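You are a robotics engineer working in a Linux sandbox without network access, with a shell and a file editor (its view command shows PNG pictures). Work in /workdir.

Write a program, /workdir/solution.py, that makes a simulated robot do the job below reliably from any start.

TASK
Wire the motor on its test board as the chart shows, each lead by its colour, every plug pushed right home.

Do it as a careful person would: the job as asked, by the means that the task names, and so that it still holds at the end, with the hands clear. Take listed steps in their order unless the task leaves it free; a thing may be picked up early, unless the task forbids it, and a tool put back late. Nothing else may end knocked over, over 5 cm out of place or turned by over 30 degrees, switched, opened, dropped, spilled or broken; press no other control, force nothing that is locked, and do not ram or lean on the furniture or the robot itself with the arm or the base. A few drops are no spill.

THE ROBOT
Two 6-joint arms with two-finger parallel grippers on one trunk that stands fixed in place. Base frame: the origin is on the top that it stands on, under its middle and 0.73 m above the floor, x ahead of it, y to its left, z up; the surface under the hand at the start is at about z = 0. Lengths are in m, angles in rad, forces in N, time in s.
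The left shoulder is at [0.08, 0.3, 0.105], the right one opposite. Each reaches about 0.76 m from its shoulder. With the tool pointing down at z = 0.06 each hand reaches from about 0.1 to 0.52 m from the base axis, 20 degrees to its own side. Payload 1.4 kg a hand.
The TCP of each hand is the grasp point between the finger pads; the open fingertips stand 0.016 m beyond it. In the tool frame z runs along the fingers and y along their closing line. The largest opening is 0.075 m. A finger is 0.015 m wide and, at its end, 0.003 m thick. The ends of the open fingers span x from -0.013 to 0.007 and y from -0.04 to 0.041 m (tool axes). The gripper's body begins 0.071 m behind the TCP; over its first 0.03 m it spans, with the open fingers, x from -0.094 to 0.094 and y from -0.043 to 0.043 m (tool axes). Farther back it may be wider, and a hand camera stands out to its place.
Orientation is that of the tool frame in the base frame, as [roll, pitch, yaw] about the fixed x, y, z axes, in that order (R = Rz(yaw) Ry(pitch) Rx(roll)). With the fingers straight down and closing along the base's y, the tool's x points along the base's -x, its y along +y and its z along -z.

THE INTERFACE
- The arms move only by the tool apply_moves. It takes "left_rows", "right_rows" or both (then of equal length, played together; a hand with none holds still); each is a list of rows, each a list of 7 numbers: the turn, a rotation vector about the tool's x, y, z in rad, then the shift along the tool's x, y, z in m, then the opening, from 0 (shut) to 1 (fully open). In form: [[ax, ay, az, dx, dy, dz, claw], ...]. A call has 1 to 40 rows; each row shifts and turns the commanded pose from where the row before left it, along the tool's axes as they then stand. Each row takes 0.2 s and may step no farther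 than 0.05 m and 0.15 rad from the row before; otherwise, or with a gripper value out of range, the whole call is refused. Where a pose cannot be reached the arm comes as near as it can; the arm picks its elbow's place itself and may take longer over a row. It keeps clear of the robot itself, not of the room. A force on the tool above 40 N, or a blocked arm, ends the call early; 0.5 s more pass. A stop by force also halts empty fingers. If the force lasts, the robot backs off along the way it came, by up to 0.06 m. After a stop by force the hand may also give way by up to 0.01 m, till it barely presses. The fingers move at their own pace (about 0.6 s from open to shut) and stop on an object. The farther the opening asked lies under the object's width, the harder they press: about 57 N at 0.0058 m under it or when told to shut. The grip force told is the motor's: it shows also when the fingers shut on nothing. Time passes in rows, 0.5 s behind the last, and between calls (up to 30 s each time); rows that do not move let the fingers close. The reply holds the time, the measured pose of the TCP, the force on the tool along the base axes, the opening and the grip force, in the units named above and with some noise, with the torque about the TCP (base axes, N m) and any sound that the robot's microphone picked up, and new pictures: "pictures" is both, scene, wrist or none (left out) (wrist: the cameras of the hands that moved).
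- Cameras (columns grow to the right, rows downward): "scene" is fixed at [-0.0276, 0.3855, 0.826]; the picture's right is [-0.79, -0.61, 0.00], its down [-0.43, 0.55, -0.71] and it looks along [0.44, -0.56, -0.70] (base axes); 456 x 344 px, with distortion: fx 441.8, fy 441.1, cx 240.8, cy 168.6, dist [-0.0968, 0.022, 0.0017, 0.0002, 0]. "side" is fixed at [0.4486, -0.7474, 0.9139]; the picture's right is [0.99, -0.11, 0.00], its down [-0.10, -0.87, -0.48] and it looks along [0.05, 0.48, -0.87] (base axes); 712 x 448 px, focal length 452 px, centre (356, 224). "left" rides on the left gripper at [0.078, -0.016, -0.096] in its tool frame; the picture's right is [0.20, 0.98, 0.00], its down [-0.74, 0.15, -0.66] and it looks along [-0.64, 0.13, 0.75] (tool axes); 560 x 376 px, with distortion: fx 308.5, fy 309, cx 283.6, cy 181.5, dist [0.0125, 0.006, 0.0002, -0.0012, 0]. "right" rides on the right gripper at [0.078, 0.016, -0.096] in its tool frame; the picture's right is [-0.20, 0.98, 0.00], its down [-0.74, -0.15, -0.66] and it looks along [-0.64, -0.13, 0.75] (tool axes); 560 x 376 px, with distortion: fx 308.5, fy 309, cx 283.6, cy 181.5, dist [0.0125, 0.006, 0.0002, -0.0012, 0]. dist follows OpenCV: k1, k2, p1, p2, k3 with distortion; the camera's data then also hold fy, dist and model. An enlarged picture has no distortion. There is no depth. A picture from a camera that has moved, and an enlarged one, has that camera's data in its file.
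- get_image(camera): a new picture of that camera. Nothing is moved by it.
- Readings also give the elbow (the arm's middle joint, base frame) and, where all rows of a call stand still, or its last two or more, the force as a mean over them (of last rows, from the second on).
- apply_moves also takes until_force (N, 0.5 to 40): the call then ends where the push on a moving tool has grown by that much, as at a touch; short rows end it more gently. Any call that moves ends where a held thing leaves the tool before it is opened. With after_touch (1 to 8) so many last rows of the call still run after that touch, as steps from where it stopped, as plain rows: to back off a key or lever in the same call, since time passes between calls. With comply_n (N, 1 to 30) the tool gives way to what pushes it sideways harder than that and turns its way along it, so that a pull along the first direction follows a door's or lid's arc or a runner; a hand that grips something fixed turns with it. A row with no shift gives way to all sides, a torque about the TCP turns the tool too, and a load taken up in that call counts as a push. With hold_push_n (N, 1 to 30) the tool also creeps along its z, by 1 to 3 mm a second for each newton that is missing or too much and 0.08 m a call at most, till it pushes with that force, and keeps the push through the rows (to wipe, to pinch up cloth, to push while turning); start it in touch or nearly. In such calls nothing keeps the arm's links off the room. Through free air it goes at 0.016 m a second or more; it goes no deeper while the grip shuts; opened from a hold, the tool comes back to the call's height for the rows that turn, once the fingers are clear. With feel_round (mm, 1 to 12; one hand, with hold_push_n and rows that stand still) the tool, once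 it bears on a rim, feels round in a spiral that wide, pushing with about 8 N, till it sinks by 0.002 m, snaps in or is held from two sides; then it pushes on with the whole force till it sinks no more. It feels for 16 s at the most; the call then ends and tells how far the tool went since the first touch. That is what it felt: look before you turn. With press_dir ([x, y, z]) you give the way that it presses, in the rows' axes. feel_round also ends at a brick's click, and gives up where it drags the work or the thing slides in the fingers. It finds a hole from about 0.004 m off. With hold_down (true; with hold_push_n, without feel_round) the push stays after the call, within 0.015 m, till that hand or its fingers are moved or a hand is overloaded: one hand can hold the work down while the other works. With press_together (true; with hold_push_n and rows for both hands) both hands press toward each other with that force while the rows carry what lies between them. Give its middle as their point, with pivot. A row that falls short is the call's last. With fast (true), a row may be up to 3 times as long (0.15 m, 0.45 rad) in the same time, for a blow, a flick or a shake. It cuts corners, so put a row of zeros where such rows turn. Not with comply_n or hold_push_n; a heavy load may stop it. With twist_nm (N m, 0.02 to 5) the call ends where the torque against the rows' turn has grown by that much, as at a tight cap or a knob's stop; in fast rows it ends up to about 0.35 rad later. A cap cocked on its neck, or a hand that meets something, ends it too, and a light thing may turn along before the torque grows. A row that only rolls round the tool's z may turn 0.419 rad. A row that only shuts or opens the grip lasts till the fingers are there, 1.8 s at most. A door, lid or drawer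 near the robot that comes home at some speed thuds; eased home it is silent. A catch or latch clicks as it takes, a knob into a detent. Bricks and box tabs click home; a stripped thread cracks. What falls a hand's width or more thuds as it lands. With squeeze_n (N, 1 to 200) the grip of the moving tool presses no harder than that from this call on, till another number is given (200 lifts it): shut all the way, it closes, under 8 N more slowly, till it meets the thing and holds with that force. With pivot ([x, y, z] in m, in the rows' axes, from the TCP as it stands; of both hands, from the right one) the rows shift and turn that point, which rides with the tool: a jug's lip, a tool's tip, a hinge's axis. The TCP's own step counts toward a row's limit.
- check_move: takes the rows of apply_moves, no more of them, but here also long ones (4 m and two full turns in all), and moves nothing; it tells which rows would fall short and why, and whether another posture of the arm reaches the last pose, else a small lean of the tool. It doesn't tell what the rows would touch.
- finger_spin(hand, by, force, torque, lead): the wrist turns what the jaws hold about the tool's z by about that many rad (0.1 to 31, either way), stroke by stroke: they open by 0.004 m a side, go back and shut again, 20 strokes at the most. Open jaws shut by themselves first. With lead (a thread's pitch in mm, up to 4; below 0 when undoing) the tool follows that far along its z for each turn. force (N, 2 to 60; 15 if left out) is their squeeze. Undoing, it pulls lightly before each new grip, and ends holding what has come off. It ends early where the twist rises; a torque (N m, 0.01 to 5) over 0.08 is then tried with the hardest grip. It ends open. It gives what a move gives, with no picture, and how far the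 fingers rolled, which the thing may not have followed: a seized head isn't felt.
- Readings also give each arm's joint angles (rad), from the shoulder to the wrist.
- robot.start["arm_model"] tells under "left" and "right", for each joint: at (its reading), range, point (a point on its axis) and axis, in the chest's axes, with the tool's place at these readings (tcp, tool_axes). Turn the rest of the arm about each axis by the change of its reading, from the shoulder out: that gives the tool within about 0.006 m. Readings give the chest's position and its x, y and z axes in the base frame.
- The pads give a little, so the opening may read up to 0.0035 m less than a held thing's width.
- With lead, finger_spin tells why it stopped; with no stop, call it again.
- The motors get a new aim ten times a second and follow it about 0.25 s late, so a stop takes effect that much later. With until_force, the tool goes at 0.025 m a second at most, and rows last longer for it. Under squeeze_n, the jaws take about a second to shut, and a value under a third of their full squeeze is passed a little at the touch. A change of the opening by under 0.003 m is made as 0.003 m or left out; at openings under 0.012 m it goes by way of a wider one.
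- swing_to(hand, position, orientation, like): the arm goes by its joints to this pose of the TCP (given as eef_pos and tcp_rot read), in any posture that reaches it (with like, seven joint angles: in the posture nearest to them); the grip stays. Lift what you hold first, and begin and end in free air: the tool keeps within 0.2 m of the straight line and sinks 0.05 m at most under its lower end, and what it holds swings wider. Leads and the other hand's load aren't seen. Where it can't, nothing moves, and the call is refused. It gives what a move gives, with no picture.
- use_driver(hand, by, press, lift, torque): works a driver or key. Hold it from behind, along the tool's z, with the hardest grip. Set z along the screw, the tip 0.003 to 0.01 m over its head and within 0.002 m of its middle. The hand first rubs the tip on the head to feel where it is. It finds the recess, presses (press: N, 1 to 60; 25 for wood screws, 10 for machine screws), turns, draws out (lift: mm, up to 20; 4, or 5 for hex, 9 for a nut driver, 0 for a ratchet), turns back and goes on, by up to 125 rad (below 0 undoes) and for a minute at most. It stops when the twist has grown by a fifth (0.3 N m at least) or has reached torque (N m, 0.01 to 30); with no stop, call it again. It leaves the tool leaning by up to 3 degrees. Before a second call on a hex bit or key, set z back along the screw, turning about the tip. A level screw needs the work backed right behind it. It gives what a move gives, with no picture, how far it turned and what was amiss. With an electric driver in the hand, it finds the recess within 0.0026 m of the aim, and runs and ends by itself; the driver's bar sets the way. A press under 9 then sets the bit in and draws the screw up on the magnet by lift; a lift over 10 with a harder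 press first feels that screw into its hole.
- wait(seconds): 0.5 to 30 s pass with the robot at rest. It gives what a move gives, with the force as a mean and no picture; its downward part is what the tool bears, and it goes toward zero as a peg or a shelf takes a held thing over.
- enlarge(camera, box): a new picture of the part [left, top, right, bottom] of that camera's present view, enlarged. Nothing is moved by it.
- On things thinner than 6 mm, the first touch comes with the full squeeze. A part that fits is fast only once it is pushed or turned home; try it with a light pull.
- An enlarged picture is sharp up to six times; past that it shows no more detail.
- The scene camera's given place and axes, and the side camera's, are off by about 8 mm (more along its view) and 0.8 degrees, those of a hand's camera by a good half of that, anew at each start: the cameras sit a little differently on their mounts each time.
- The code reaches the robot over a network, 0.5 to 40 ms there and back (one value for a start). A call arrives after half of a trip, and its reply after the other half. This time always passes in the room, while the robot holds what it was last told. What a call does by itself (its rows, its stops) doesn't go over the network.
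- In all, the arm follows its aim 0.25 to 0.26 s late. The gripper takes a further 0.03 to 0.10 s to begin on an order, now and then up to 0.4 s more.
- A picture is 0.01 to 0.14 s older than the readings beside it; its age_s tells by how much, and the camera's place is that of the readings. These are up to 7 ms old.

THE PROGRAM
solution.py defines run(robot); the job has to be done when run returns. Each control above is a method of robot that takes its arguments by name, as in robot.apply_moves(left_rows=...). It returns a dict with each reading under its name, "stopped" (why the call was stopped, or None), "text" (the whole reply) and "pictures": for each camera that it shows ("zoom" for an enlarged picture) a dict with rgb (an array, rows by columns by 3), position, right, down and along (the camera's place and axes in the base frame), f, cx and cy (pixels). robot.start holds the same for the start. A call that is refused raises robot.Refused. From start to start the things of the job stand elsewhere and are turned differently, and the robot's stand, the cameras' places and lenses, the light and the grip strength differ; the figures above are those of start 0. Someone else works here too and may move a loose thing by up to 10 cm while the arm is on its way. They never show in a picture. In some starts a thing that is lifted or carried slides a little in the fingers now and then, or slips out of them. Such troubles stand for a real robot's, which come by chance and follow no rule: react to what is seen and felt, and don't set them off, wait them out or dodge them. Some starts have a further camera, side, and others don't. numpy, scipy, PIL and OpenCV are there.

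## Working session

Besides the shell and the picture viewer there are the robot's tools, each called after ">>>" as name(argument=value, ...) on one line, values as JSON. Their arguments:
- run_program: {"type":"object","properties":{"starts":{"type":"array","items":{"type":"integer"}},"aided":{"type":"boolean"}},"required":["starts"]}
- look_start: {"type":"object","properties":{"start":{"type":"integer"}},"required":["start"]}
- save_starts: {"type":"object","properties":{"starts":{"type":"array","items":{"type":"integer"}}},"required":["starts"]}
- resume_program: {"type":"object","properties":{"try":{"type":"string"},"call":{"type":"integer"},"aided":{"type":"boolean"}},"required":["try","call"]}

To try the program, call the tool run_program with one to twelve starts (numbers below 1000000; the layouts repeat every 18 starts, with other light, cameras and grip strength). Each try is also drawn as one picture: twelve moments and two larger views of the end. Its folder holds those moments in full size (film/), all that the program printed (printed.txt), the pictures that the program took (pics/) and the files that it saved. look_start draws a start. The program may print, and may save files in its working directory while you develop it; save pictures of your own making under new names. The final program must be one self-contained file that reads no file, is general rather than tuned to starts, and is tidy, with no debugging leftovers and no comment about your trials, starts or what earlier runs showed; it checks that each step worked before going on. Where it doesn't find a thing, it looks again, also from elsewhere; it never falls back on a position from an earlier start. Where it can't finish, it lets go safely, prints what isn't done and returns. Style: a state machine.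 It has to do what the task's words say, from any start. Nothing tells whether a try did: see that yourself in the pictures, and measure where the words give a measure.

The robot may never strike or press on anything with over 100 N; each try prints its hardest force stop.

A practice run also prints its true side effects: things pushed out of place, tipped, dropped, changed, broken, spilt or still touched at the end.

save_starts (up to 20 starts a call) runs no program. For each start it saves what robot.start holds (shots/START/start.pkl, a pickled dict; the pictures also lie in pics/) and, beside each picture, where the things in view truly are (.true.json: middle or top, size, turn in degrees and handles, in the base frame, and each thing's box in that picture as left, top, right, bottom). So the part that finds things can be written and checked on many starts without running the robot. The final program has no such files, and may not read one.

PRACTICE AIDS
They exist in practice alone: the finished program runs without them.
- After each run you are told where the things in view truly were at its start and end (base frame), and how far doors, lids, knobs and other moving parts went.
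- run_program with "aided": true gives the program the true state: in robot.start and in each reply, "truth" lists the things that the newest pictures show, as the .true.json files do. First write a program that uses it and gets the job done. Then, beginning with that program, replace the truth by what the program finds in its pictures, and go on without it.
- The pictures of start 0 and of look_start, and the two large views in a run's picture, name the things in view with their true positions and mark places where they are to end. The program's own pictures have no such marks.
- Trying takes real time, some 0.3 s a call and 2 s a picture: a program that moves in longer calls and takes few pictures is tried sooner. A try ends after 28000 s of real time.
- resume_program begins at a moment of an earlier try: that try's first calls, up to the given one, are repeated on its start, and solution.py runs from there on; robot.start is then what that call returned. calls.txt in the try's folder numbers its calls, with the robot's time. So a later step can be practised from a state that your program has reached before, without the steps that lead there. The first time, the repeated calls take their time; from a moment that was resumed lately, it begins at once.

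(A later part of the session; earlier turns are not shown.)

```bash
cd /workdir; cat s/i_job*
```

```text
# ------------------------------------------------------------------ the job
HOIST, TRAILING, PROUD, SURE, ROUND, ROUNDS = .54, .23, .0015, 1.48, 8, 3
IN_HAND = np.array([.012, 0, .022])


class Job:
    """The state machine. Each state is a method that returns the next one, or raises Trouble."""

    def __init__(self, robot):
        self.robot = robot
        self.arms = [Arm(robot, hand) for hand in ('left', 'right')]
        self.arm = self.worker = self.B = self.C = self.wiring = self.held = self.anchor = self.landed = None
        self.calibrated, self.views, self.seated, self.eyes = [], [], {}, []
        self.loose, self.tries = {colour: [] for colour in COLOURS}, dict.fromkeys(COLOURS, 0)
        self.paid_out = {colour: [] for colour in COLOURS}
        self.looks, self.presses = dict.fromkeys(SOCKETS, 0), dict.fromkeys(SOCKETS, 0)
        self.setbacks, self.socket, self.proud, self.shaken = 0, None, set(), False
        self.fixtures = [post(np.eye(4), (.02, 0), .032, 1.), post(np.eye(4), (.02, 0), .05, .03)]
        self.fixtures += [cube(picture['position'], .07) for name, picture in robot.start['pictures'].items() if name in ('scene', 'side')]

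    # ---- what stands in the room
    def other(self):
        return self.arms[self.arm is self.arms[0]]

    def standing(self):
        return [post(self.B, SOCKETS[name], BODY_RADIUS, .09) for name in self.seated if name != self.socket]

    def cables(self, height=.16):
        """Where the cables of the seated plugs may be; the loop of a whole lead falls toward the motor."""
        zones = []
        for colour in COLOURS:
            ends = np.array([SOCKETS[name] for name in self.seated if self.seated[name] == colour])
            if len(ends):
                (x0, y0), (x1, y1) = ends.min(0), ends.max(0)
                zones.append(solid(self.B, (x0, x1, y0, .07 if len(ends) > 1 else y1), height, rounding=.008))
        return np.reshape(zones, (-1, 16))

    def solids(self, cables=0., arm=None):
        """All that the moving arm must keep clear of, with the cables up to a height; or the `arm`, once the other has made way."""
        other = self.arms[(arm or self.arm) is self.arms[0]]
        chart = [solid(self.B, (-.28, .28, .125, .45), .28)] if self.C is None else chart_solids(self.C)
        limbs = [] if other is self.arm else [cube(ball[:3], ball[3]) for ball in other.balls(other.q, FULL_GAP)[0][::-2]]
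        return np.array([*self.fixtures, post(np.eye(4), other.base, BASE_RADIUS, BASE_TOP), *board_solids(self.B), *chart, *limbs,
                         *self.standing(), *(self.cables(cables) if cables else [])])

    def clutter(self):
        """The solids together with the loose plugs."""
        return np.array([*self.solids(), *(plug_solid(plug) for plugs in self.loose.values() for plug in plugs)])

    def hole(self, name):
        return ap(self.B, [*SOCKETS[name], TOP])

    def farness(self, name):
        """How far a socket lies toward the end of the board that is away from the working arm, where plugs are best reared."""
        return -np.sign(ap(inv(self.B), self.worker.base)[0]) * SOCKETS[name][0]

    def ends(self, colour):
        return sorted(self.wiring[colour], key=self.farness, reverse=True)

    def leads(self):
        """The leads in their turn: those at the far end last, and at each end the back row first, where no loop is in the way yet."""
        return sorted(self.wiring, key=lambda colour: (sum(map(self.farness, self.wiring[colour])) > 0,
                                                       -sum(SOCKETS[name][1] for name in self.wiring[colour])))

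    def plugging(self, arm, held, name):
        return plan_plugging(arm, held, self.hole(name), self.solids(arm=arm), self.cables())

    def best_hold(self, *names):
        """The arm and the hold on a plug that suit these sockets best."""
        def cost(arm, angle):
            costs = [sum(self.plugging(arm, held_plug(angle + slip), name)[0] for name in names) for slip in rad([0, -2, 4, 8])]
            return (costs[0] + np.minimum(costs[1:], 5 * len(names)).sum()) / 4 + 3 * abs(angle - WORK_ANGLE) + 2 * (arm is not self.worker)

        options = [(cost(arm, angle), arm, angle) for arm in self.arms for angle in rad(np.arange(-1, 48, 5))]
        least, arm, angle = min(options, key=lambda option: option[0])
        P('  hold', names, arm.hand, round(deg(angle)), round(least, 2))  #D
        if least == np.inf:
            raise Trouble(f'no hand reaches {" and ".join(names)}')
        return arm, held_plug(angle)

    # ---- moving
    def travel(self, q, floor=.02, pace=1., rest=3):
        """Go to joint angles by a clear way. A plug whose lead is fast at its other end stays within the cable's reach."""
        if q is None:
            raise Trouble('a place is out of reach')
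        arm, leash = self.arm, (self.anchor, LEAD_REACH) if self.held and self.anchor is not None else None
        arm.follow(arm.route(q, self.solids(.14), floor=floor, leash=leash), pace=pace, rest=rest)

    def swing_over(self, goal):
        """Carry a plug over the fast end of its lead in a wide arc, so that the cable is drawn out of the board's gaps and lifted."""
        arm, start = self.arm, self.arm.T[:3, 3]
        if self.anchor is None or np.linalg.norm((goal - start)[:2]) < .16:
            return
        if not self.upright:
            start = self.anchor + (LEAD_REACH - .01) * unit((start - self.anchor) * [1, 1, 0])
        for t in (0, .15, .4, .7):
            stops = (self.over(start + t * (goal - start), height) for height in np.arange(.38, .09, -.02))
            q = next((q for q in stops if q is not None and np.linalg.norm(arm.pose(q)[:3, 3] - self.anchor) < LEAD_REACH - .008 * (t == 0)), None)
            if q is not None and arm.room(q, self.solids(.14)) > .01:
                self.travel(q, pace=.7, rest=0)

    def come_over(self, T):
        """Go above the pose T, as high over the cables as the arm can reach."""
        out = unit((T[:3, 3] - self.arm.base) * [1, 1, 0])
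        poses = [shifted(T, height * UP + away * out) for height in (.085, .06, .04, .02) for away in (0, .02, -.02)]
        self.travel(next((q for q in map(self.arm.reach, poses) if q is not None), None), floor=.04, pace=.7)

    def shift(self, by, pace=.5, rest=3):
        self.arm.follow(self.arm.line(shifted(self.arm.T, by)), pace=pace, rest=rest)

    def over(self, at, height):
        """Joint angles that have the hand over a place, leaning no more than it must."""
        out = (at - self.arm.base) * [1, 1, 0]
        at = self.arm.base + unit(out) * np.clip(np.linalg.norm(out), .2 + .2 * height, .62 - .2 * height) + height * UP
        return self.arm.lean(frame(attitude(bearing(-out), 0), at))

    def hold(self, plug):
        self.held = plug
        self.arm.load = np.zeros((0, 4)) if plug is None else plug_balls(plug)

    def grips(self):
        return self.arm.gap == 0 and .008 < self.arm.span < .0135

    def let_go(self):
        self.arm.grip(OPEN_TO_PASS)
        self.hold(None)
        self.shift(.05 * unit(3 * UP - self.arm.T[:3, 2]))

    def park(self):
        q = np.array([self.arm.q[0], -.55, .35, 1., 0, 0])
        self.travel(q, rest=0)
        self.travel(np.r_[np.sign(self.arm.base[1]) * .6, q[1:]])

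    def use(self, arm):
        """Make this the moving arm, after the other one has been put out of its way."""
        if arm is not self.arm:
            self.arm = self.arms[arm is self.arms[0]]
            self.park()
            self.arm = arm
        if arm not in self.calibrated:
            self.calibrate()

    # ---- seeing
    def screens(self):
        return board_solids(self.B) + chart_solids(self.C)

    def face(self, sight):
        """Bring the hand's camera where it has the best sight, from elsewhere than lately; tells whether that could be done."""
        self.arm.gap = .015
        q = sight.vantage(self.arm, self.solids(.16), self.eyes)
        if q is not None:
            self.eyes.append(ap(self.arm.pose(q), self.arm.mount[:3, 3]))
            self.travel(q, floor=.06)
        return q is not None

    def calibrate(self):
        """Look at the board from many sides, and learn from that how the arm's readings err."""
        arm, start, rng, sights, views = self.arm, self.B, np.random.default_rng(0), [], []
        arm.gap = FULL_GAP
        while len(sights) < 8:
            if len(views) > 24:
                raise Trouble('the board is not seen well enough')
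            solids, wary, options = self.solids(.16), len(sights) < 2, []
            for _ in range(600):
                target = ap(self.B, [rng.uniform(-.1, .12), rng.uniform(-.1, -.03), TOP])
                q = arm.reach(camera_pose(arm, target, bearing(arm.base - target) + rng.uniform(-1.7, 1.7), rng.uniform(0, .7),
                                          rng.uniform(.28 if wary else .19, .42)), .1)
                if q is not None and arm.room(q, solids, floor=.08) > (.03 if wary else .02):
                    novelty = min([np.linalg.norm((q - read) * [2, 1, 1, 1, 2, 1]) for read, _ in views] + [9])
                    options.append((novelty - .4 * np.linalg.norm(q - arm.q), q))
            if not options:
                raise Trouble('no place to look at the board from')
            arm.follow(arm.route(max(options, key=lambda option: option[0])[1], solids, .03 if wary else .015, .06), rest=4)
            view = arm.look()
            views.append((arm.read, view))
            CB = match_discs(view, inv(view.T) @ self.B, .06 if len(sights) < 3 else .025)
            if CB is not None:
                CB, covariance, rims = fit_edges(view, CB, .01)
                if (rims > .6).sum() >= 3:
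                    sights.append((arm.read, view, CB, covariance))
                    self.B, misfit, tips = calibrate(arm, sights, start, .002 if self.calibrated else .015)
        P('cal', arm.hand, len(views), round(misfit, 2), tips, deg(arm.offset), self.B[:2, 3], deg(bearing(self.B[:, 0])))  #D
        for read, view in views:
            view.T = arm.pose(read + arm.error(read + arm.offset)) @ arm.mount
            self.views.append(view)
        if self.calibrated:
            self.B = start
        self.calibrated.append(arm)

    def survey(self):
        """Bring the places of the loose plugs up to date from a new picture; returns those of the lead in work that it shows."""
        view, seen = self.arm.look(), {}
        supports, screens = np.array(board_solids(self.B)), np.array(chart_solids(self.C)[:1] + self.standing())
        for colour, known in self.loose.items():
            count = 2 - list(self.seated.values()).count(colour)
            seen[colour] = [plug for plug in find_loose(view, colour, supports, screens) if plug.score > 1.2][:count] if count else []
            hidden = [plug for plug in known if np.isnan(view.sample(view.pixels(plug.at(np.array([[0, MIDDLE]]))))).any()
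                      and all(np.linalg.norm(plug.tip - other.tip) > .015 for other in seen[colour])]
            self.loose[colour] = (seen[colour] + hidden)[:count]
        import sys; keep(sys._getframe(1).f_code.co_name.replace('refine', 'near'), self, loose={c: [(p.tip, p.axis, p.score) for p in ps] for c, ps in seen.items()})  #D
        return seen[self.colour]

    def refine(self, within):
        """Find the plug that is to be picked again, now from close by and `within` a distance of its place; None if it is not seen."""
        def moved(plug):
            return np.linalg.norm(plug.at(MIDDLE) - self.plug.at(MIDDLE))

        plug = min((plug for plug in self.survey() if moved(plug) < within), key=moved, default=None)
        rough = plug or self.plug
        fit = fit_loose(self.arm.look(ap(inv(self.arm.T), rough.at(.027)), .11), rough)
        P('  lying', plug is not None, (rough.at(MIDDLE) - self.plug.at(MIDDLE)) * 1000, round(deg(wrap(bearing(rough.axis) - bearing(self.plug.axis)))), round(rough.score, 2), 'fit', (fit.at(MIDDLE) - rough.at(MIDDLE)) * 1000, deg([wrap(bearing(fit.axis) - bearing(rough.axis)), fit.axis[2]]), round(fit.score, 2))  #D
        keep('lying', self, rough=(rough.tip, rough.axis), fit=(fit.tip, fit.axis))  #D
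        return fit if fit.score > .45 and np.linalg.norm(fit.at(MIDDLE) - rough.at(MIDDLE)) < .025 else plug

    def look_in_hand(self):
        if not self.grips():
            raise Trouble('the plug is gone from the fingers')
        return self.arm.look(IN_HAND, .1)

    def measure_held(self, *views):
        """Find the plug between the fingers; the views since it last moved there count together."""
        mount = self.arm.mount
        plug = find_held(views, mount, self.colour, self.held, rad(np.arange(-15, 26, 5)))
        P('  held', plug.tip * 1000, deg([grip_angle(plug), plug.axis[1]]), round(plug.score, 2)); keep('held', self, held=(plug.tip, plug.axis), before=(self.held.tip, self.held.axis), views=[slim(v) for v in views[:-1]])  #D
        joint = self.held_views and find_held([*self.held_views[:2], *views], mount, self.colour, self.held, [])
        if joint: P('  joint', joint.tip * 1000, deg([grip_angle(joint), joint.axis[1]]), round(joint.score, 2))  #D
        if joint and joint.score > plug.score - .08:
            plug, self.held_views = joint, [*self.held_views, *views]
        else:
            self.held_views = list(views)
        if plug.score < .6:
            raise Trouble('the plug in the hand is not seen')
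        self.hold(plug)
        if grip_angle(plug) > STEEPEST_GRIP:
            raise Trouble('the plug lies across the fingers')

    def board_here(self, least=.9):
        """The board's pose as the hand's camera has it now, and how much of each socket's rim is seen."""
        view = self.arm.look()
        CB, _, rims = fit_edges(view, inv(view.T) @ self.B, .004)
        if (rims > .6).sum() < 2:
            moved = match_discs(view, inv(view.T) @ self.B, .02)
            if moved is not None:
                CB, _, rims = max((CB, _, rims), fit_edges(view, moved, .004), key=lambda fit: fit[2].sum())
        keep('board', self, CB=CB)  #D
        if rims[rims > .25].sum() < least:
            raise Trouble('the sockets are not seen')
        P('  board', (ap(view.T @ CB, [*SOCKETS[self.socket or 'E'], TOP]) - self.hole(self.socket or 'E')) * 1000, deg(logr((view.T @ CB @ inv(self.B))[:3, :3])), ' '.join(f'{r * 10:.0f}' for r in rims))  #D
        return view.T @ CB, dict(zip(SOCKETS, rims))

    def standing_out(self, board, name):
        """How far the plug in a socket stands out of it; None if that is not to be seen from here."""
        home = Plug(ap(board, [*SOCKETS[name], TOP - PIN_LENGTH]), -board[:3, 2])
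        at = ap(inv(self.arm.T), home.at(MIDDLE))
        if not self.arm.sees(at):
            return None
        out, score = fit_standing(self.arm.look(at), self.seated[name], home)
        P('  out', name, round(out * 1000, 1), round(score, 2)); keep('seated', self, home=(home.tip, home.axis), fit=(home.at(out), home.axis), name=name)  #D
< truncated lines 261-489 >
...best, hold = self.best_hold(self.socket)
        angle = min(grip_angle(hold), WORK_ANGLE) if best is arm else WORK_ANGLE
        rearing = plan_rearing(arm, held, angle, self.B, self.solids(), self.cables(), self.anchor)
        if not rearing:
            return self.lay
        if self.anchor is None and self.landed is None and self.side(rearing.spot) != self.side(arm.T[:3, 3]):
            self.landed = self.side(rearing.spot)
            return self.hoist
        lean, tilt, toward = rearing.lean, rearing.tilt, rearing.toward
        P('  site', ap(inv(self.B), rearing.spot), round(deg(bearing(self.B[:3, :3].T @ toward))), deg([lean, tilt]))  #D
        T = rearing.pose(lean, tilt)
        self.swing_over(rearing.spot)
        self.travel(arm.lean(shifted(T, .03 * UP - .016 * toward)), floor=.01, pace=.7, rest=0)
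        arm.follow(arm.line(shifted(T, .002 * UP - .01 * toward)), pace=.5)
        if arm.settle(shifted(T, -.01 * toward), held.tip, .002, tries=3) > .02:
            raise Trouble('the hand is held back')
        arm.follow(arm.line(T, step=.004), push=2.5 * toward, point=held.tip, pace=.3)
        rearing.spot = rearing.spot - toward * (arm.miss(T, GRIP_POINT, 0)[:3] @ toward)
        P('  wall', (arm.miss(T, GRIP_POINT, 0)[:3] @ np.c_[toward, UP] * 1000).round(1)); arm.look(IN_HAND, .12); keep('wall', self)  #D
        arm.grip(0, 1)
        push = 3.3
        trace = []  #D
        for _ in range(14):
            if lean < rad(45):
                tilt += np.clip(rearing.last_tilt - tilt, -rad(7), rad(7))
            aim = arm.lean(rearing.pose(max(lean - rad(12), UPRIGHT_ANGLE), tilt), GRIP_POINT)
            if aim is None:
                break
            arm.follow([aim], push=push * toward, point=GRIP_POINT, pace=.3)
            before, lean = lean, np.arcsin(np.clip((rearing.spot - ap(arm.T, GRIP_POINT)) @ toward / rearing.length, -1, 1))
            trace.append(f'{push:.1f}:{deg(lean):.0f}+{deg(np.arcsin(arm.T[:3, 2] @ -toward)):.0f}/{(ap(arm.T, GRIP_POINT)[2] - rearing.length * np.cos(lean)) * 1000:.0f}')  #D
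            if lean + tilt < angle + rad(4):
                break
            push = np.clip(push + np.interp(before - lean, rad([2, 6, 14]), [.7, 0, -1.]), 1.5, 3 / np.cos(min(lean, rad(65))))
        P('  arc', *trace)  #D
        arm.grip(0)
        self.hold(held_plug(angle))
        self.shift(.01 * UP - .03 * toward)
        self.held_views, first = [], self.look_in_hand()
        self.shift(.03 * UP)
        self.measure_held(first, self.look_in_hand())
        if not .028 < (self.held.tip - GRIP_POINT) @ self.held.axis < .047:
            raise Trouble('the plug is not held by its body')
        self.upright = True
        if self.anchor is None and self.landed != self.side(self.hole(self.socket)):
            self.landed = self.side(self.hole(self.socket))
            return self.hoist
        return self.hover

    # ---- the states: plugging it in
    def hover(self):
        arm, hole = self.arm, self.hole(self.socket)
        cost, self.bearing = self.plugging(arm, self.held, self.socket)
        P('  plugging', arm.hand, round(cost, 2), self.bearing and round(deg(wrap(self.bearing - bearing(arm.base - hole)))))  #D
        if self.bearing is None:
            return self.relay
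        self.swing_over(hole)
        self.come_over(plugging_pose(self.held, hole, UP, self.bearing))
        first, angle = self.look_in_hand(), grip_angle(self.held)
        arm.follow(arm.line(plugging_pose(self.held, hole + .015 * UP, UP, self.bearing), self.held.tip), pace=.5, rest=3)
        self.measure_held(first, self.look_in_hand())
        self.misses = 0
        return self.aim if abs(grip_angle(self.held) - angle) < rad(6) else self.hover

    def relay(self):
        """The plug is held too much askew for its socket: set it into a spare one, where it can be gripped anew."""
        arm, hold = self.best_hold(self.socket)
        costs = {name: self.plugging(self.arm, self.held, name)[0] + self.plugging(arm, hold, name)[0] +
                 10 * np.linalg.norm(self.hole(name) - self.hole(self.socket))
                 for name in SOCKETS if name not in self.seated and name not in self.wiring[self.colour]}
        if min(costs.values(), default=np.inf) == np.inf:
            raise Trouble('the plug is held askew')
        self.socket = min(costs, key=costs.get)
        return self.hover

    def aim(self):
        arm, board = self.arm, self.board_here()[0]
        self.mouth, self.up = ap(board, [*SOCKETS[self.socket], TOP]), board[:3, 2]
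        aside = .0013 * heading(2.4 * self.misses) * (self.misses > 1)
        self.goal = plugging_pose(self.held, self.mouth + aside, self.up, self.bearing)
        arm.follow(arm.line(shifted(self.goal, .005 * self.up), self.held.tip, .004), pace=.3)
        miss = arm.settle(shifted(self.goal, .0025 * self.up), self.held.tip, .0008, upright=.3)
        P('  aimed', round(miss * 1000, 1), self.off())  #D
        return self.enter

    def off(self):  #D
        return (self.arm.miss(self.goal, self.held.tip, 57.3) * [1000, 1000, 1000, 1, 1, 1]).round(1)  #D

    def bear(self, force, rock=0.):
        """Push the held plug along its socket; tells whether it was heard to snap in."""
        return 'snap' in self.arm.push(self.held.tip, -force * self.up, rock)

    def depth(self):
        return (self.mouth - ap(self.arm.T, self.held.tip)) @ self.up

    def enter(self):
        """Set the pin in lightly. If it stands on the rim instead, learn from that touch where its tip is."""
        arm, sunk = self.arm, shifted(self.goal, -.004 * self.up)
        arm.follow(arm.line(sunk, self.held.tip, .003), pace=.2)
        trace = [self.off()[:3]]  #D
        for _ in range(3):
            if self.depth() < .0025:
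                arm.settle(sunk, self.held.tip, .0005, upright=.3, tries=1)
                trace.append(self.off()[:3])  #D
        self.bear(5)
        trace.append(self.off()[:3])  #D
        if .0025 < self.depth() < .0065:
            self.bear(8, .02)
        P('  entry', *trace, 'N', self.off())  #D
        if self.depth() > .0065:
            return self.press
        self.misses += 1
        self.bear(1.5)
        first, board = self.look_in_hand(), inv(arm.T) @ self.board_here()[0]
        self.shift(.015 * self.up, .3)
        self.measure_held(first, self.look_in_hand())
        mouth, up, eye = ap(board, [*SOCKETS[self.socket], TOP]), board[:3, 2], arm.mount[:3, 3]
        tip = eye + (self.held.tip - eye) * ((mouth - eye) @ up) / ((self.held.tip - eye) @ up)
        P('  MISS', (self.held.tip - mouth) * 1000, (tip - mouth) * 1000)  #D
        if self.misses > 5:
            raise Trouble('the pin does not find the socket')
        if np.linalg.norm(tip - self.held.tip) < .003 and np.linalg.norm(tip - mouth) > .002:
            self.hold(Plug(tip, self.held.axis))
        return self.aim

    def press(self):
        """Push harder by steps, rocking the plug if it sticks, till one step after the snap or till the robot ends the push."""
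        snapped = False
        trace = []  #D
        try:
            for force, rock in ((9, 0), (11.5, 0), (14, 0), (16.5, 0), (18, .025), (20, .04), (23, .04), (26, .05)):
                before, snapped = snapped, self.bear(force, rock * (not snapped)) or snapped
                trace.append(f'{force}:{self.off()[2]}/{self.arm.reply[self.arm.hand + "_contact_force"][2]}' + '*' * snapped)  #D
                if before:
                    break
        except Stopped:
            P('  STOPPED')  #D
            snapped = self.depth() > .0065
        P('  press', *trace, self.off())  #D
        self.bear(2)
        if snapped or self.socket in self.seated:
            return self.release
        self.withdraw()
        self.misses += 1
        if self.misses > 5:
            raise Trouble('the plug does not snap in')
        self.held_views, first = [], self.look_in_hand()
        self.shift(.01 * self.up, .3)
        self.measure_held(first, self.look_in_hand())
        return self.aim

    def release(self):
        name = self.socket
        if name not in self.seated:
            self.seated[name] = self.colour
            self.loose[self.colour] = self.loose[self.colour][:self.anchor is None]
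        self.looks[name] = 0
        self.proud.discard(name)
        self.let_go()
        self.judge(name, *self.board_here(0))
        film(self)  #D
        self.shift(.05 * UP, rest=0)
        return self.choose

    # ---- the states: checking and putting right
    def judge(self, name, board, rims):
        """Take note of a plug that stands proud or is gone; tells whether the picture shows how things are."""
        out = self.standing_out(board, name)
        if out is None and rims[name] > .85:
            del self.seated[name]
        elif out is not None and out > PROUD:
            self.proud.add(name)
        return out is not None or name not in self.seated

    def inspect(self):
        """Look the plugs over once more, since a dragged cable may have lifted one."""
        names = [name for name in SOCKETS if name in self.seated and self.looks[name] < 3]
        if not names:
            return self.finish
        self.use(self.worker)
        self.socket = None
        names = [name for name in names if np.linalg.norm(self.hole(name) - self.hole(names[0])) < .095]
        for name in names:
            self.looks[name] += 1
        self.face(Sight(np.array([self.hole(name) + .015 * UP for name in names]), self.screens(), .19, .8))
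        sight = self.board_here(0)
        for name in names:
            if self.judge(name, *sight):
                self.looks[name] = 3
        return self.choose

    def regrip(self, back, *later):
        """Take hold of the plug that stands in the socket, so far `back` from its tip and in a way that suits the `later` sockets too."""
        name = self.socket
        arm, held = self.best_hold(name, *later)
        held = held_plug(grip_angle(held), back)
        self.use(arm)
        self.bearing, arm.gap = self.plugging(arm, held, name)[1], OPEN_TO_PASS + .004
        if self.bearing is None:
            raise Trouble('the other arm is in the way')
        T = plugging_pose(held, self.hole(name), UP, self.bearing)
        self.come_over(T)
        arm.follow(arm.line(shifted(T, .025 * UP)), pace=.5, rest=3)
        board = self.board_here(0)[0]
        out = self.standing_out(board, name)
        self.mouth, self.up = ap(board, [*SOCKETS[name], TOP]), board[:3, 2]
        self.goal = plugging_pose(held, self.mouth, self.up, self.bearing)
        T = shifted(self.goal, ((out or 0) - PIN_LENGTH) * self.up)
        arm.follow(arm.line(T), pace=.4)
        arm.settle(T, GRIP_POINT, .0015, tries=4)
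        arm.grip(0)
        P('  regripped', arm.span, (arm.miss(T, GRIP_POINT, 57.3) * [1000, 1000, 1000, 1, 1, 1]).round(1)); film(self)  #D
        if not self.grips():
            if out is None:
                del self.seated[name]
            raise Trouble('the grip missed the plug')
        self.held_views, self.upright = [], True
        self.hold(held)

    def reseat(self):
        self.regrip(GRIP_BACK)
        return self.press

    def move_over(self):
        """Take a plug out of the spare socket, to put it into its own."""
        name = next(name for name in self.ends(self.colour) if name not in self.seated)
        self.regrip(DEEP_GRIP, name)
        self.withdraw()
        self.socket = name
        self.shift(.06 * UP, rest=0)
        return self.hover

    def withdraw(self):
        """Pull the held plug, harder by steps, till its pin is clear of the socket."""
        for force in range(3, 25, 2):
            self.bear(-force, .03 * (force > 12))
            P('  pull', force, self.off(), self.arm.span)  #D
            if self.depth() < .002:
                break
        clear = self.depth() < .002 and self.grips()
        self.bear(0)
        if not clear:
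            self.seated[self.socket] = self.colour
            self.proud.add(self.socket)
            raise Trouble('the plug is not drawn')
        self.seated.pop(self.socket, None)
        self.arm.follow(self.arm.line(shifted(self.goal, .015 * self.up), self.held.tip), pace=.4)

    def unplug(self):
        """Draw the lead's first plug again, so that the lead can be paid out afresh."""
        self.socket = next(name for name in self.seated if self.seated[name] == self.colour)
        self.regrip(DEEP_GRIP)
        self.withdraw()
        self.anchor, self.landed, self.setbacks = None, self.side(self.mouth), 0
        self.shift(.06 * UP, rest=0)
        self.plug = self.held.moved(self.arm.T)
        return self.hoist

    def drop(self):
        self.let_go()
        if self.socket in self.seated:
            self.judge(self.socket, *self.board_here(0))
        return self.choose

    def finish(self):
        if self.arm is not None:
            self.park()
        film(self, .3)  #D
        return None

    def recover(self, state, why):
        """The state that follows when one has had trouble."""
        self.setbacks += 1
        if state == self.finish:
            return None
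        if self.wiring is None:
            return self.find_board if self.setbacks < 3 else self.finish
        self.shaken |= state in (self.rear, self.hover, self.aim, self.enter, self.reseat, self.move_over, self.unplug)
        self.shaken |= isinstance(why, Stopped) and state != self.locate
        if self.held and self.grips() and self.socket not in self.seated and state not in (self.lay, self.drop):
            return self.lay
        if self.arm.gap == 0:
            return self.drop
        if self.anchor is not None and state in (self.seek, self.plan, self.approach, self.pick) and self.setbacks % 3 == 0:
            return self.unplug
        return self.choose

    def report(self):
        if self.wiring is None:
            print('Not done: the board or the chart was not made out, so nothing is wired.')
        for colour, names in (self.wiring or {}).items():
            for name in names:
                if self.seated.get(name) != colour:
                    print(f'Not done: the {colour} lead is not plugged into {name}.')
                elif name in self.proud:
                    print(f'Not done: the {colour} plug in {name} is not right home.')


def run(robot):
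    job = Job(robot)
    state = job.find_board
    while state:
        P(state.__name__, getattr(job, 'colour', ''), getattr(job, 'socket', ''), 'call', robot.calls)  #D
        try:
            state = state()
        except Exception as why:
            P('TROUBLE', why if isinstance(why, Trouble) else traceback.format_exc()); film(job)  #D
            TROUBLES.append(why)  #D
            if len(TROUBLES) > STOP: return  #D
            state = job.recover(state, why)
        if robot.calls > LIMIT: return  #D
    job.report()
```

```bash
cd /workdir; sed -n 258,492p s/i_job.py
```

```text
            return None
        out, score = fit_standing(self.arm.look(at), self.seated[name], home)
        P('  out', name, round(out * 1000, 1), round(score, 2)); keep('seated', self, home=(home.tip, home.axis), fit=(home.at(out), home.axis), name=name)  #D
        return out if score > .45 else None

    # ---- the states: getting ready
    def find_board(self):
        cameras = [name for name in ('scene', 'side') if name in self.robot.start['pictures']]
        camera = cameras[self.setbacks % len(cameras)]
        self.B = search_board(View(self.robot.get_image(camera=camera)['pictures'][camera]))[1]
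        self.worker = min(self.arms, key=lambda arm: np.linalg.norm(arm.base - self.B[:3, 3]))
        self.use(self.worker)
        return self.read_chart

    def read_chart(self):
        """Find the chart in the pictures taken so far, and look at it till its lines are plain."""
        self.C, views = search_chart(self.views, self.B)[1], []
        for _ in range(6):
            face = self.C @ CHART_FACE
            self.face(Sight(ap(face, grid(-.18, .19, .08, .25, .04, .01).reshape(-1, 3)), board_solids(self.B), .36, 0, face[:3, 2]))
            views.append(self.arm.look())
            score, self.C = search_chart(self.views + views, self.B)
            self.wiring = read_chart(views[-3:], self.C) or read_chart(self.views + views, self.C)
            P('chart', round(score, 2), ap(self.C, [0, .0965, 0]), deg(bearing(self.C[:, 0])), self.wiring, read_chart(views, self.C) is not None)  #D
            REC.append(dict(tag='chart', views=[slim(v) for v in views], B=self.B))  #D
            if self.wiring:
                self.setbacks = 0
                return self.choose
        raise Trouble('the chart is not read')

    def locate(self):
        """See whether the board still stands where it did."""
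        self.shaken = False
        self.use(self.worker)
        for slack in (.025, .05, .08):
            self.face(Sight(ap(self.B, HOLES), self.screens(), .3))
            view = self.arm.look()
            guesses = [inv(view.T) @ self.B, match_discs(view, inv(view.T) @ self.B, slack)]
            CB, _, rims = max((fit_edges(view, CB, .01) for CB in guesses if CB is not None), key=lambda fit: fit[2].sum())
            B = view.T @ CB
            P('  located', (B - self.B)[:3, 3] * 1000, round(deg(bearing((inv(self.B) @ B)[:, 0])), 1), ' '.join(f'{r * 10:.0f}' for r in rims))  #D
            if (rims > .6).sum() >= 4:
                if np.abs(ap(B, HOLES) - ap(self.B, HOLES))[:, :2].max() > .008:
                    self.B = flat(*B[:2, 3], bearing(B[:, 0]))
                break
        return self.choose

    def take_up(self, colour, socket):
        if socket != self.socket:
            self.setbacks, self.eyes, self.failed = 0, [], []
        self.colour, self.socket = colour, socket
        self.anchor = next((self.hole(name) + .04 * UP for name in self.seated if self.seated[name] == colour and name != socket), None)

    def choose(self):
        """Take up the next thing to be done; a lead that has had many tries waits till the others have had theirs."""
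        if self.shaken:
            return self.locate
        for name, colour in self.seated.items():
            if name not in self.wiring[colour] and self.tries[colour] < ROUND * ROUNDS:
                self.tries[colour] += 1
                self.take_up(colour, name)
                return self.move_over
            if name in self.proud and self.presses[name] < 3:
                self.presses[name] += 1
                self.take_up(colour, name)
                return self.reseat
        todo = [(colour, name) for colour in self.leads() for name in self.ends(colour)
                if name not in self.seated and self.tries[colour] < ROUND * ROUNDS - 1]
        if not todo:
            return self.inspect
        self.take_up(*min(todo, key=lambda item: self.tries[item[0]] // ROUND))
        self.tries[self.colour] += 1
        return self.seek

    # ---- the states: fetching a plug
    def seek(self):
        """Look for a loose plug of the lead, each time where it is the most likely to lie and has not been looked for."""
        self.use(self.worker)
        spots = ap(self.B, grid(-.45, .55, -.3, .3, .025, .12).reshape(-1, 3))
        spots = spots if self.anchor is None else spots[np.linalg.norm((spots - self.anchor)[:, :2], axis=1) < LEAD_REACH + .06]
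        sight = Sight(cast(spots, -UP + 0 * spots, np.array(board_solids(self.B))) + .01 * UP, self.screens(), .27)
        for plug in self.loose[self.colour]:
            sight.weights += 40 * np.exp(-(np.linalg.norm(sight.spots - plug.at(MIDDLE), axis=1) / .08) ** 2)
        doubtful = []
        for _ in range(12):
            seen = self.face(sight) and self.survey()
            sight.weights *= 1 - ramp(sight.quality(self.arm, self.arm.T), 0, .4) * .9
            if seen and seen[0].score < SURE and all(np.linalg.norm(seen[0].tip - plug.tip) > .02 for plug in doubtful):
                seen = self.face(Sight(seen[0].at(np.array([0, .03, .06])) + .004 * UP, self.screens(), .18)) and self.survey()
                doubtful += seen[:1] if seen else []
            if seen and seen[0].score > SURE:
                return self.plan
        if not doubtful:
            raise Trouble(f'no loose {self.colour} plug is seen')
        self.loose[self.colour] = [max(doubtful, key=lambda plug: plug.score)]
        return self.plan

    def beside(self, plug):
        """How far it is from the place where a plug is gripped to the nearest other loose plug's axis, and which way."""
        others = [other.at(np.linspace(0, .055, 23)) for plugs in self.loose.values() for other in plugs
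                  if np.linalg.norm(other.at(MIDDLE) - plug.at(MIDDLE)) > .008]
        step = min((np.reshape(others, (-1, 3)) - plug.at(GRIP_BACK)) * [1, 1, 0], key=np.linalg.norm, default=np.ones(3))
        return np.linalg.norm(step), unit(step)

    def plan(self):
        """Settle which plug is taken, by which arm and how."""
        options = []
        for arm in (self.worker, self.other()):
            for plug in self.loose[self.colour]:
                grasp, cost = plan_grasp(arm, plug, self.solids(arm=arm), self.failed)
                cost += np.interp(self.beside(plug)[0], [.012, .028], [40, 0]) + np.interp(plug.score, [1.2, 1.5], [60, 0])
                options += [(cost + 110 * (arm is not self.worker), arm, plug, grasp)] if grasp else []
            if any(option[0] < 130 for option in options):
                break
        if all(option[0] > 320 for option in options):
            raise Trouble(f'the {self.colour} plug is out of reach')
        _, arm, self.plug, self.grasp = min(options, key=lambda option: option[0])
        P('  plan', arm.hand, ap(inv(self.B), self.plug.at(MIDDLE)), round(deg(bearing(self.B[:3, :3].T @ self.plug.axis))), round(self.plug.score, 2), self.grasp.way, deg([self.grasp.skew, self.grasp.roll, self.grasp.tilt]), round(_))  #D
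        self.use(arm)
        return self.approach

    def approach(self):
        """Go over the plug, till a look from there finds it where it was thought to be."""
        arm = self.arm
        for _ in range(3):
            T = self.grasp.pose(self.plug)
            arm.gap = OPEN_TO_LOOK
            stops = (arm.lean(shifted(T, -back * T[:3, 2])) for back in (.065, .045, .03))
            self.travel(next((q for q in stops if q is not None), None))
            plug = self.refine(.13)
            grasp = plug and plan_grasp(arm, plug, self.solids(), self.failed)[0]
            if not grasp:
                break
            self.plug, self.grasp = plug, grasp
            change = inv(T) @ grasp.pose(plug)
            if np.linalg.norm(change[:3, 3]) < .02 and np.linalg.norm(logr(change[:3, :3])) < rad(25):
                return self.pick
        raise Trouble('the plug is not where it was')

    def pick(self):
        """Grip the lying plug. A finger is aimed between it and a close neighbour, and pushes that aside if it comes down on it."""
        arm, grasp = self.arm, self.grasp
        T = grasp.pose(self.plug)
        arm.follow(arm.line(shifted(T, -.028 * T[:3, 2])), pace=.6, rest=3)
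        plug = self.refine(.015) or self.plug
        T, (apart, toward) = grasp.pose(plug), self.beside(plug)
        arm.gap, across = grasp.gap - np.clip(.031 - apart, 0, .008), unit(T[:3, 1] * [1, 1, 0])
        T = shifted(T, -across * (across @ toward) * np.interp(apart, [.012, .023], [.0055, 0]))
        arm.settle(shifted(T, -.014 * T[:3, 2]), GRIP_POINT, .0015, upright=.5)
        arm.follow(arm.line(shifted(T, -.002 * UP), step=.005), push=-2 * UP, pace=.3)
        P('  gap', round(arm.gap, 3), arm.miss(T, GRIP_POINT, 0)[:3] * 1000, round(apart, 3), round((arm.lowest() - plug.at(GRIP_BACK)[2]) * 1000, 1))  #D
        self.failed.append(T)
        if arm.lowest() > plug.at(GRIP_BACK)[2]:
            arm.grip(arm.gap + .02)
            self.shift(.035 * UP)
            raise Trouble('the fingers do not get down to the plug')
        arm.grip(0)
        lying = plug.moved(inv(arm.T))
        P('  grip', arm.span, lying.at(GRIP_BACK) * 1000, round(deg(grip_angle(lying))))  #D
        self.shift(.035 * UP)
        film(self); arm.look(np.array([0, 0, .01]), .12); keep('picked', self)  #D
        if not self.grips():
            raise Trouble('the grip missed the plug')
        self.hold(held_plug(grip_angle(lying), np.clip((lying.tip - GRIP_POINT) @ lying.axis, .03, .044)))
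        self.plug, self.upright, self.landed, self.failed = plug, False, None, []
        self.loose[self.colour] = [other for other in self.loose[self.colour] if np.linalg.norm(other.tip - plug.tip) > .01][:self.anchor is None]
        return self.rear

    def side(self, at):
        """The end of the board, as the sign of its x, that a place is nearer to."""
        return np.sign(ap(inv(self.B), at)[0])

    def landing(self, hole):
        """Where to set a hanging plug down, so that it trails to a free place in good reach, and to a new one if it has had to be redone."""
        self.loose[self.colour] = []
        spots, base = ap(self.B, [self.landed, 1, 1] * grid(.3, .39, -.18, .11, .02, 0).reshape(-1, 3)), self.arm.base
        clutter, lines = self.clutter(), unit(spots - hole)
        ends = hole + TRAILING * lines
        cost = np.maximum(np.linalg.norm(spots - base, axis=1) - .48, 0) + 3 * np.maximum(.24 - np.linalg.norm(ends - base, axis=1), 0)
        cost += .04 * (lines * unit(ends - base)).sum(1) + sum(.15 * np.exp(-(np.linalg.norm(ends - old, axis=1) / .05) ** 2) for old in self.paid_out[self.colour])
        return spots[(cost - np.minimum(distances(clutter, spots), .1) / 2 - np.minimum(distances(clutter, ends), .08)).argmin()]

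    def hoist(self):
        """Lift the lead till it hangs free of the others, and pay it out on the bare table at the end of the board where it is to land."""
        arm, hole = self.arm, self.hole(self.socket) * [1, 1, 0]
        for height in (.15, .3, .42, HOIST):
            self.travel(self.over(self.plug.at(.09), height), pace=.5, rest=0)
        arm.send([], rest=6)
        film(self)  #D
        spot = self.landing(hole)
        line = unit(spot - hole)
        self.travel(self.over(spot, HOIST), pace=.4, rest=5)
        for along, height in ((0, .4), (0, .33), (.05, .29), (.12, .24), (.17, .18)):
            self.travel(self.over(spot - along * line, height), pace=.4, rest=0)
        self.plug = Plug(hole + (TRAILING + MIDDLE) * line, line)
        self.loose[self.colour] = [self.plug]
        self.paid_out[self.colour].append(self.plug.at(MIDDLE))
        P('  spot', ap(inv(self.B), spot)); film(self)  #D
        return self.hover if self.upright else self.rear

    def lay(self):
        """Put the plug down where the working arm can take it well."""
        arm, clutter, way, options = self.arm, self.clutter(), np.sign(grip_angle(self.held)), []
        home = ap(self.B, [.25 * self.side(arm.T[:3, 3]), -.02, 0]) if self.anchor is None else self.anchor
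        for at in ap(self.B, grid(-.33, .34, -.24, .1, .03, BODY_RADIUS).reshape(-1, 3)):
            cost = np.linalg.norm(at - home) + 3 * max(.075 - distances(clutter, at[None])[0], 0) + max(ap(inv(self.B), at)[1], 0)
            cost += np.interp(np.linalg.norm(at - self.worker.base), [.15, .27, .38, .6], [.3, 0, 0, .3]) + .3 * np.linalg.norm(at - arm.T[:3, 3])
            for turn in rad([0, -30, 30, -60, 60, -80, 80]):
                axis = heading(bearing(self.worker.base - at) + turn)
                bent = 0 if self.anchor is None else abs(wrap(bearing(axis) - bearing(at - self.anchor)))
                options.append((cost + .03 * abs(turn) + .08 * bent, Plug(at + MIDDLE * axis, axis)))
        for _, plug in sorted(options, key=lambda option: option[0]):
            for tilt in sorted(range(0, 36, 5), key=lambda tilt: abs(grip_angle(self.held) - way * np.pi / 2 - rad(tilt))):
                pitch = grip_angle(self.held) - way * np.pi / 2 - rad(tilt)
                T = shifted(Grasp(way, 0, 0, tilt).pose(plug), (.002 + abs(np.sin(pitch)) * (GRIP_BACK if way * pitch < 0 else .018)) * UP)
                q = arm.reach(T)
                if q is not None and arm.room(q, self.solids(), OPEN_TO_PASS, -.02, False) > .005:
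                    self.swing_over(T[:3, 3])
                    self.travel(arm.lean(shifted(T, .04 * UP)), pace=.6, rest=0)
                    arm.follow(arm.line(T), pace=.4)
                    self.loose[self.colour].insert(0, plug)
                    self.let_go()
                    P('  laid', ap(inv(self.B), plug.at(MIDDLE)), tilt); film(self)  #D
                    return self.choose
        raise Trouble('no place to lay the plug')

    def rear(self):
        """Turn the plug between the lightly shut fingers, with its tip against the wall of a block."""
        arm, held = self.arm, self.held
        if arm is not self.worker or not self.grasp.square or self.grasp.way < 0:
            return self.lay
        best, hold = self.best_hold(self.socket)
        angle = min(grip_angle(hold), WORK_ANGLE) if best is arm else WORK_ANGLE
        rearing = plan_rearing(arm, held, angle, self.B, self.solids(), self.cables(), self.anchor)
        if not rearing:
```

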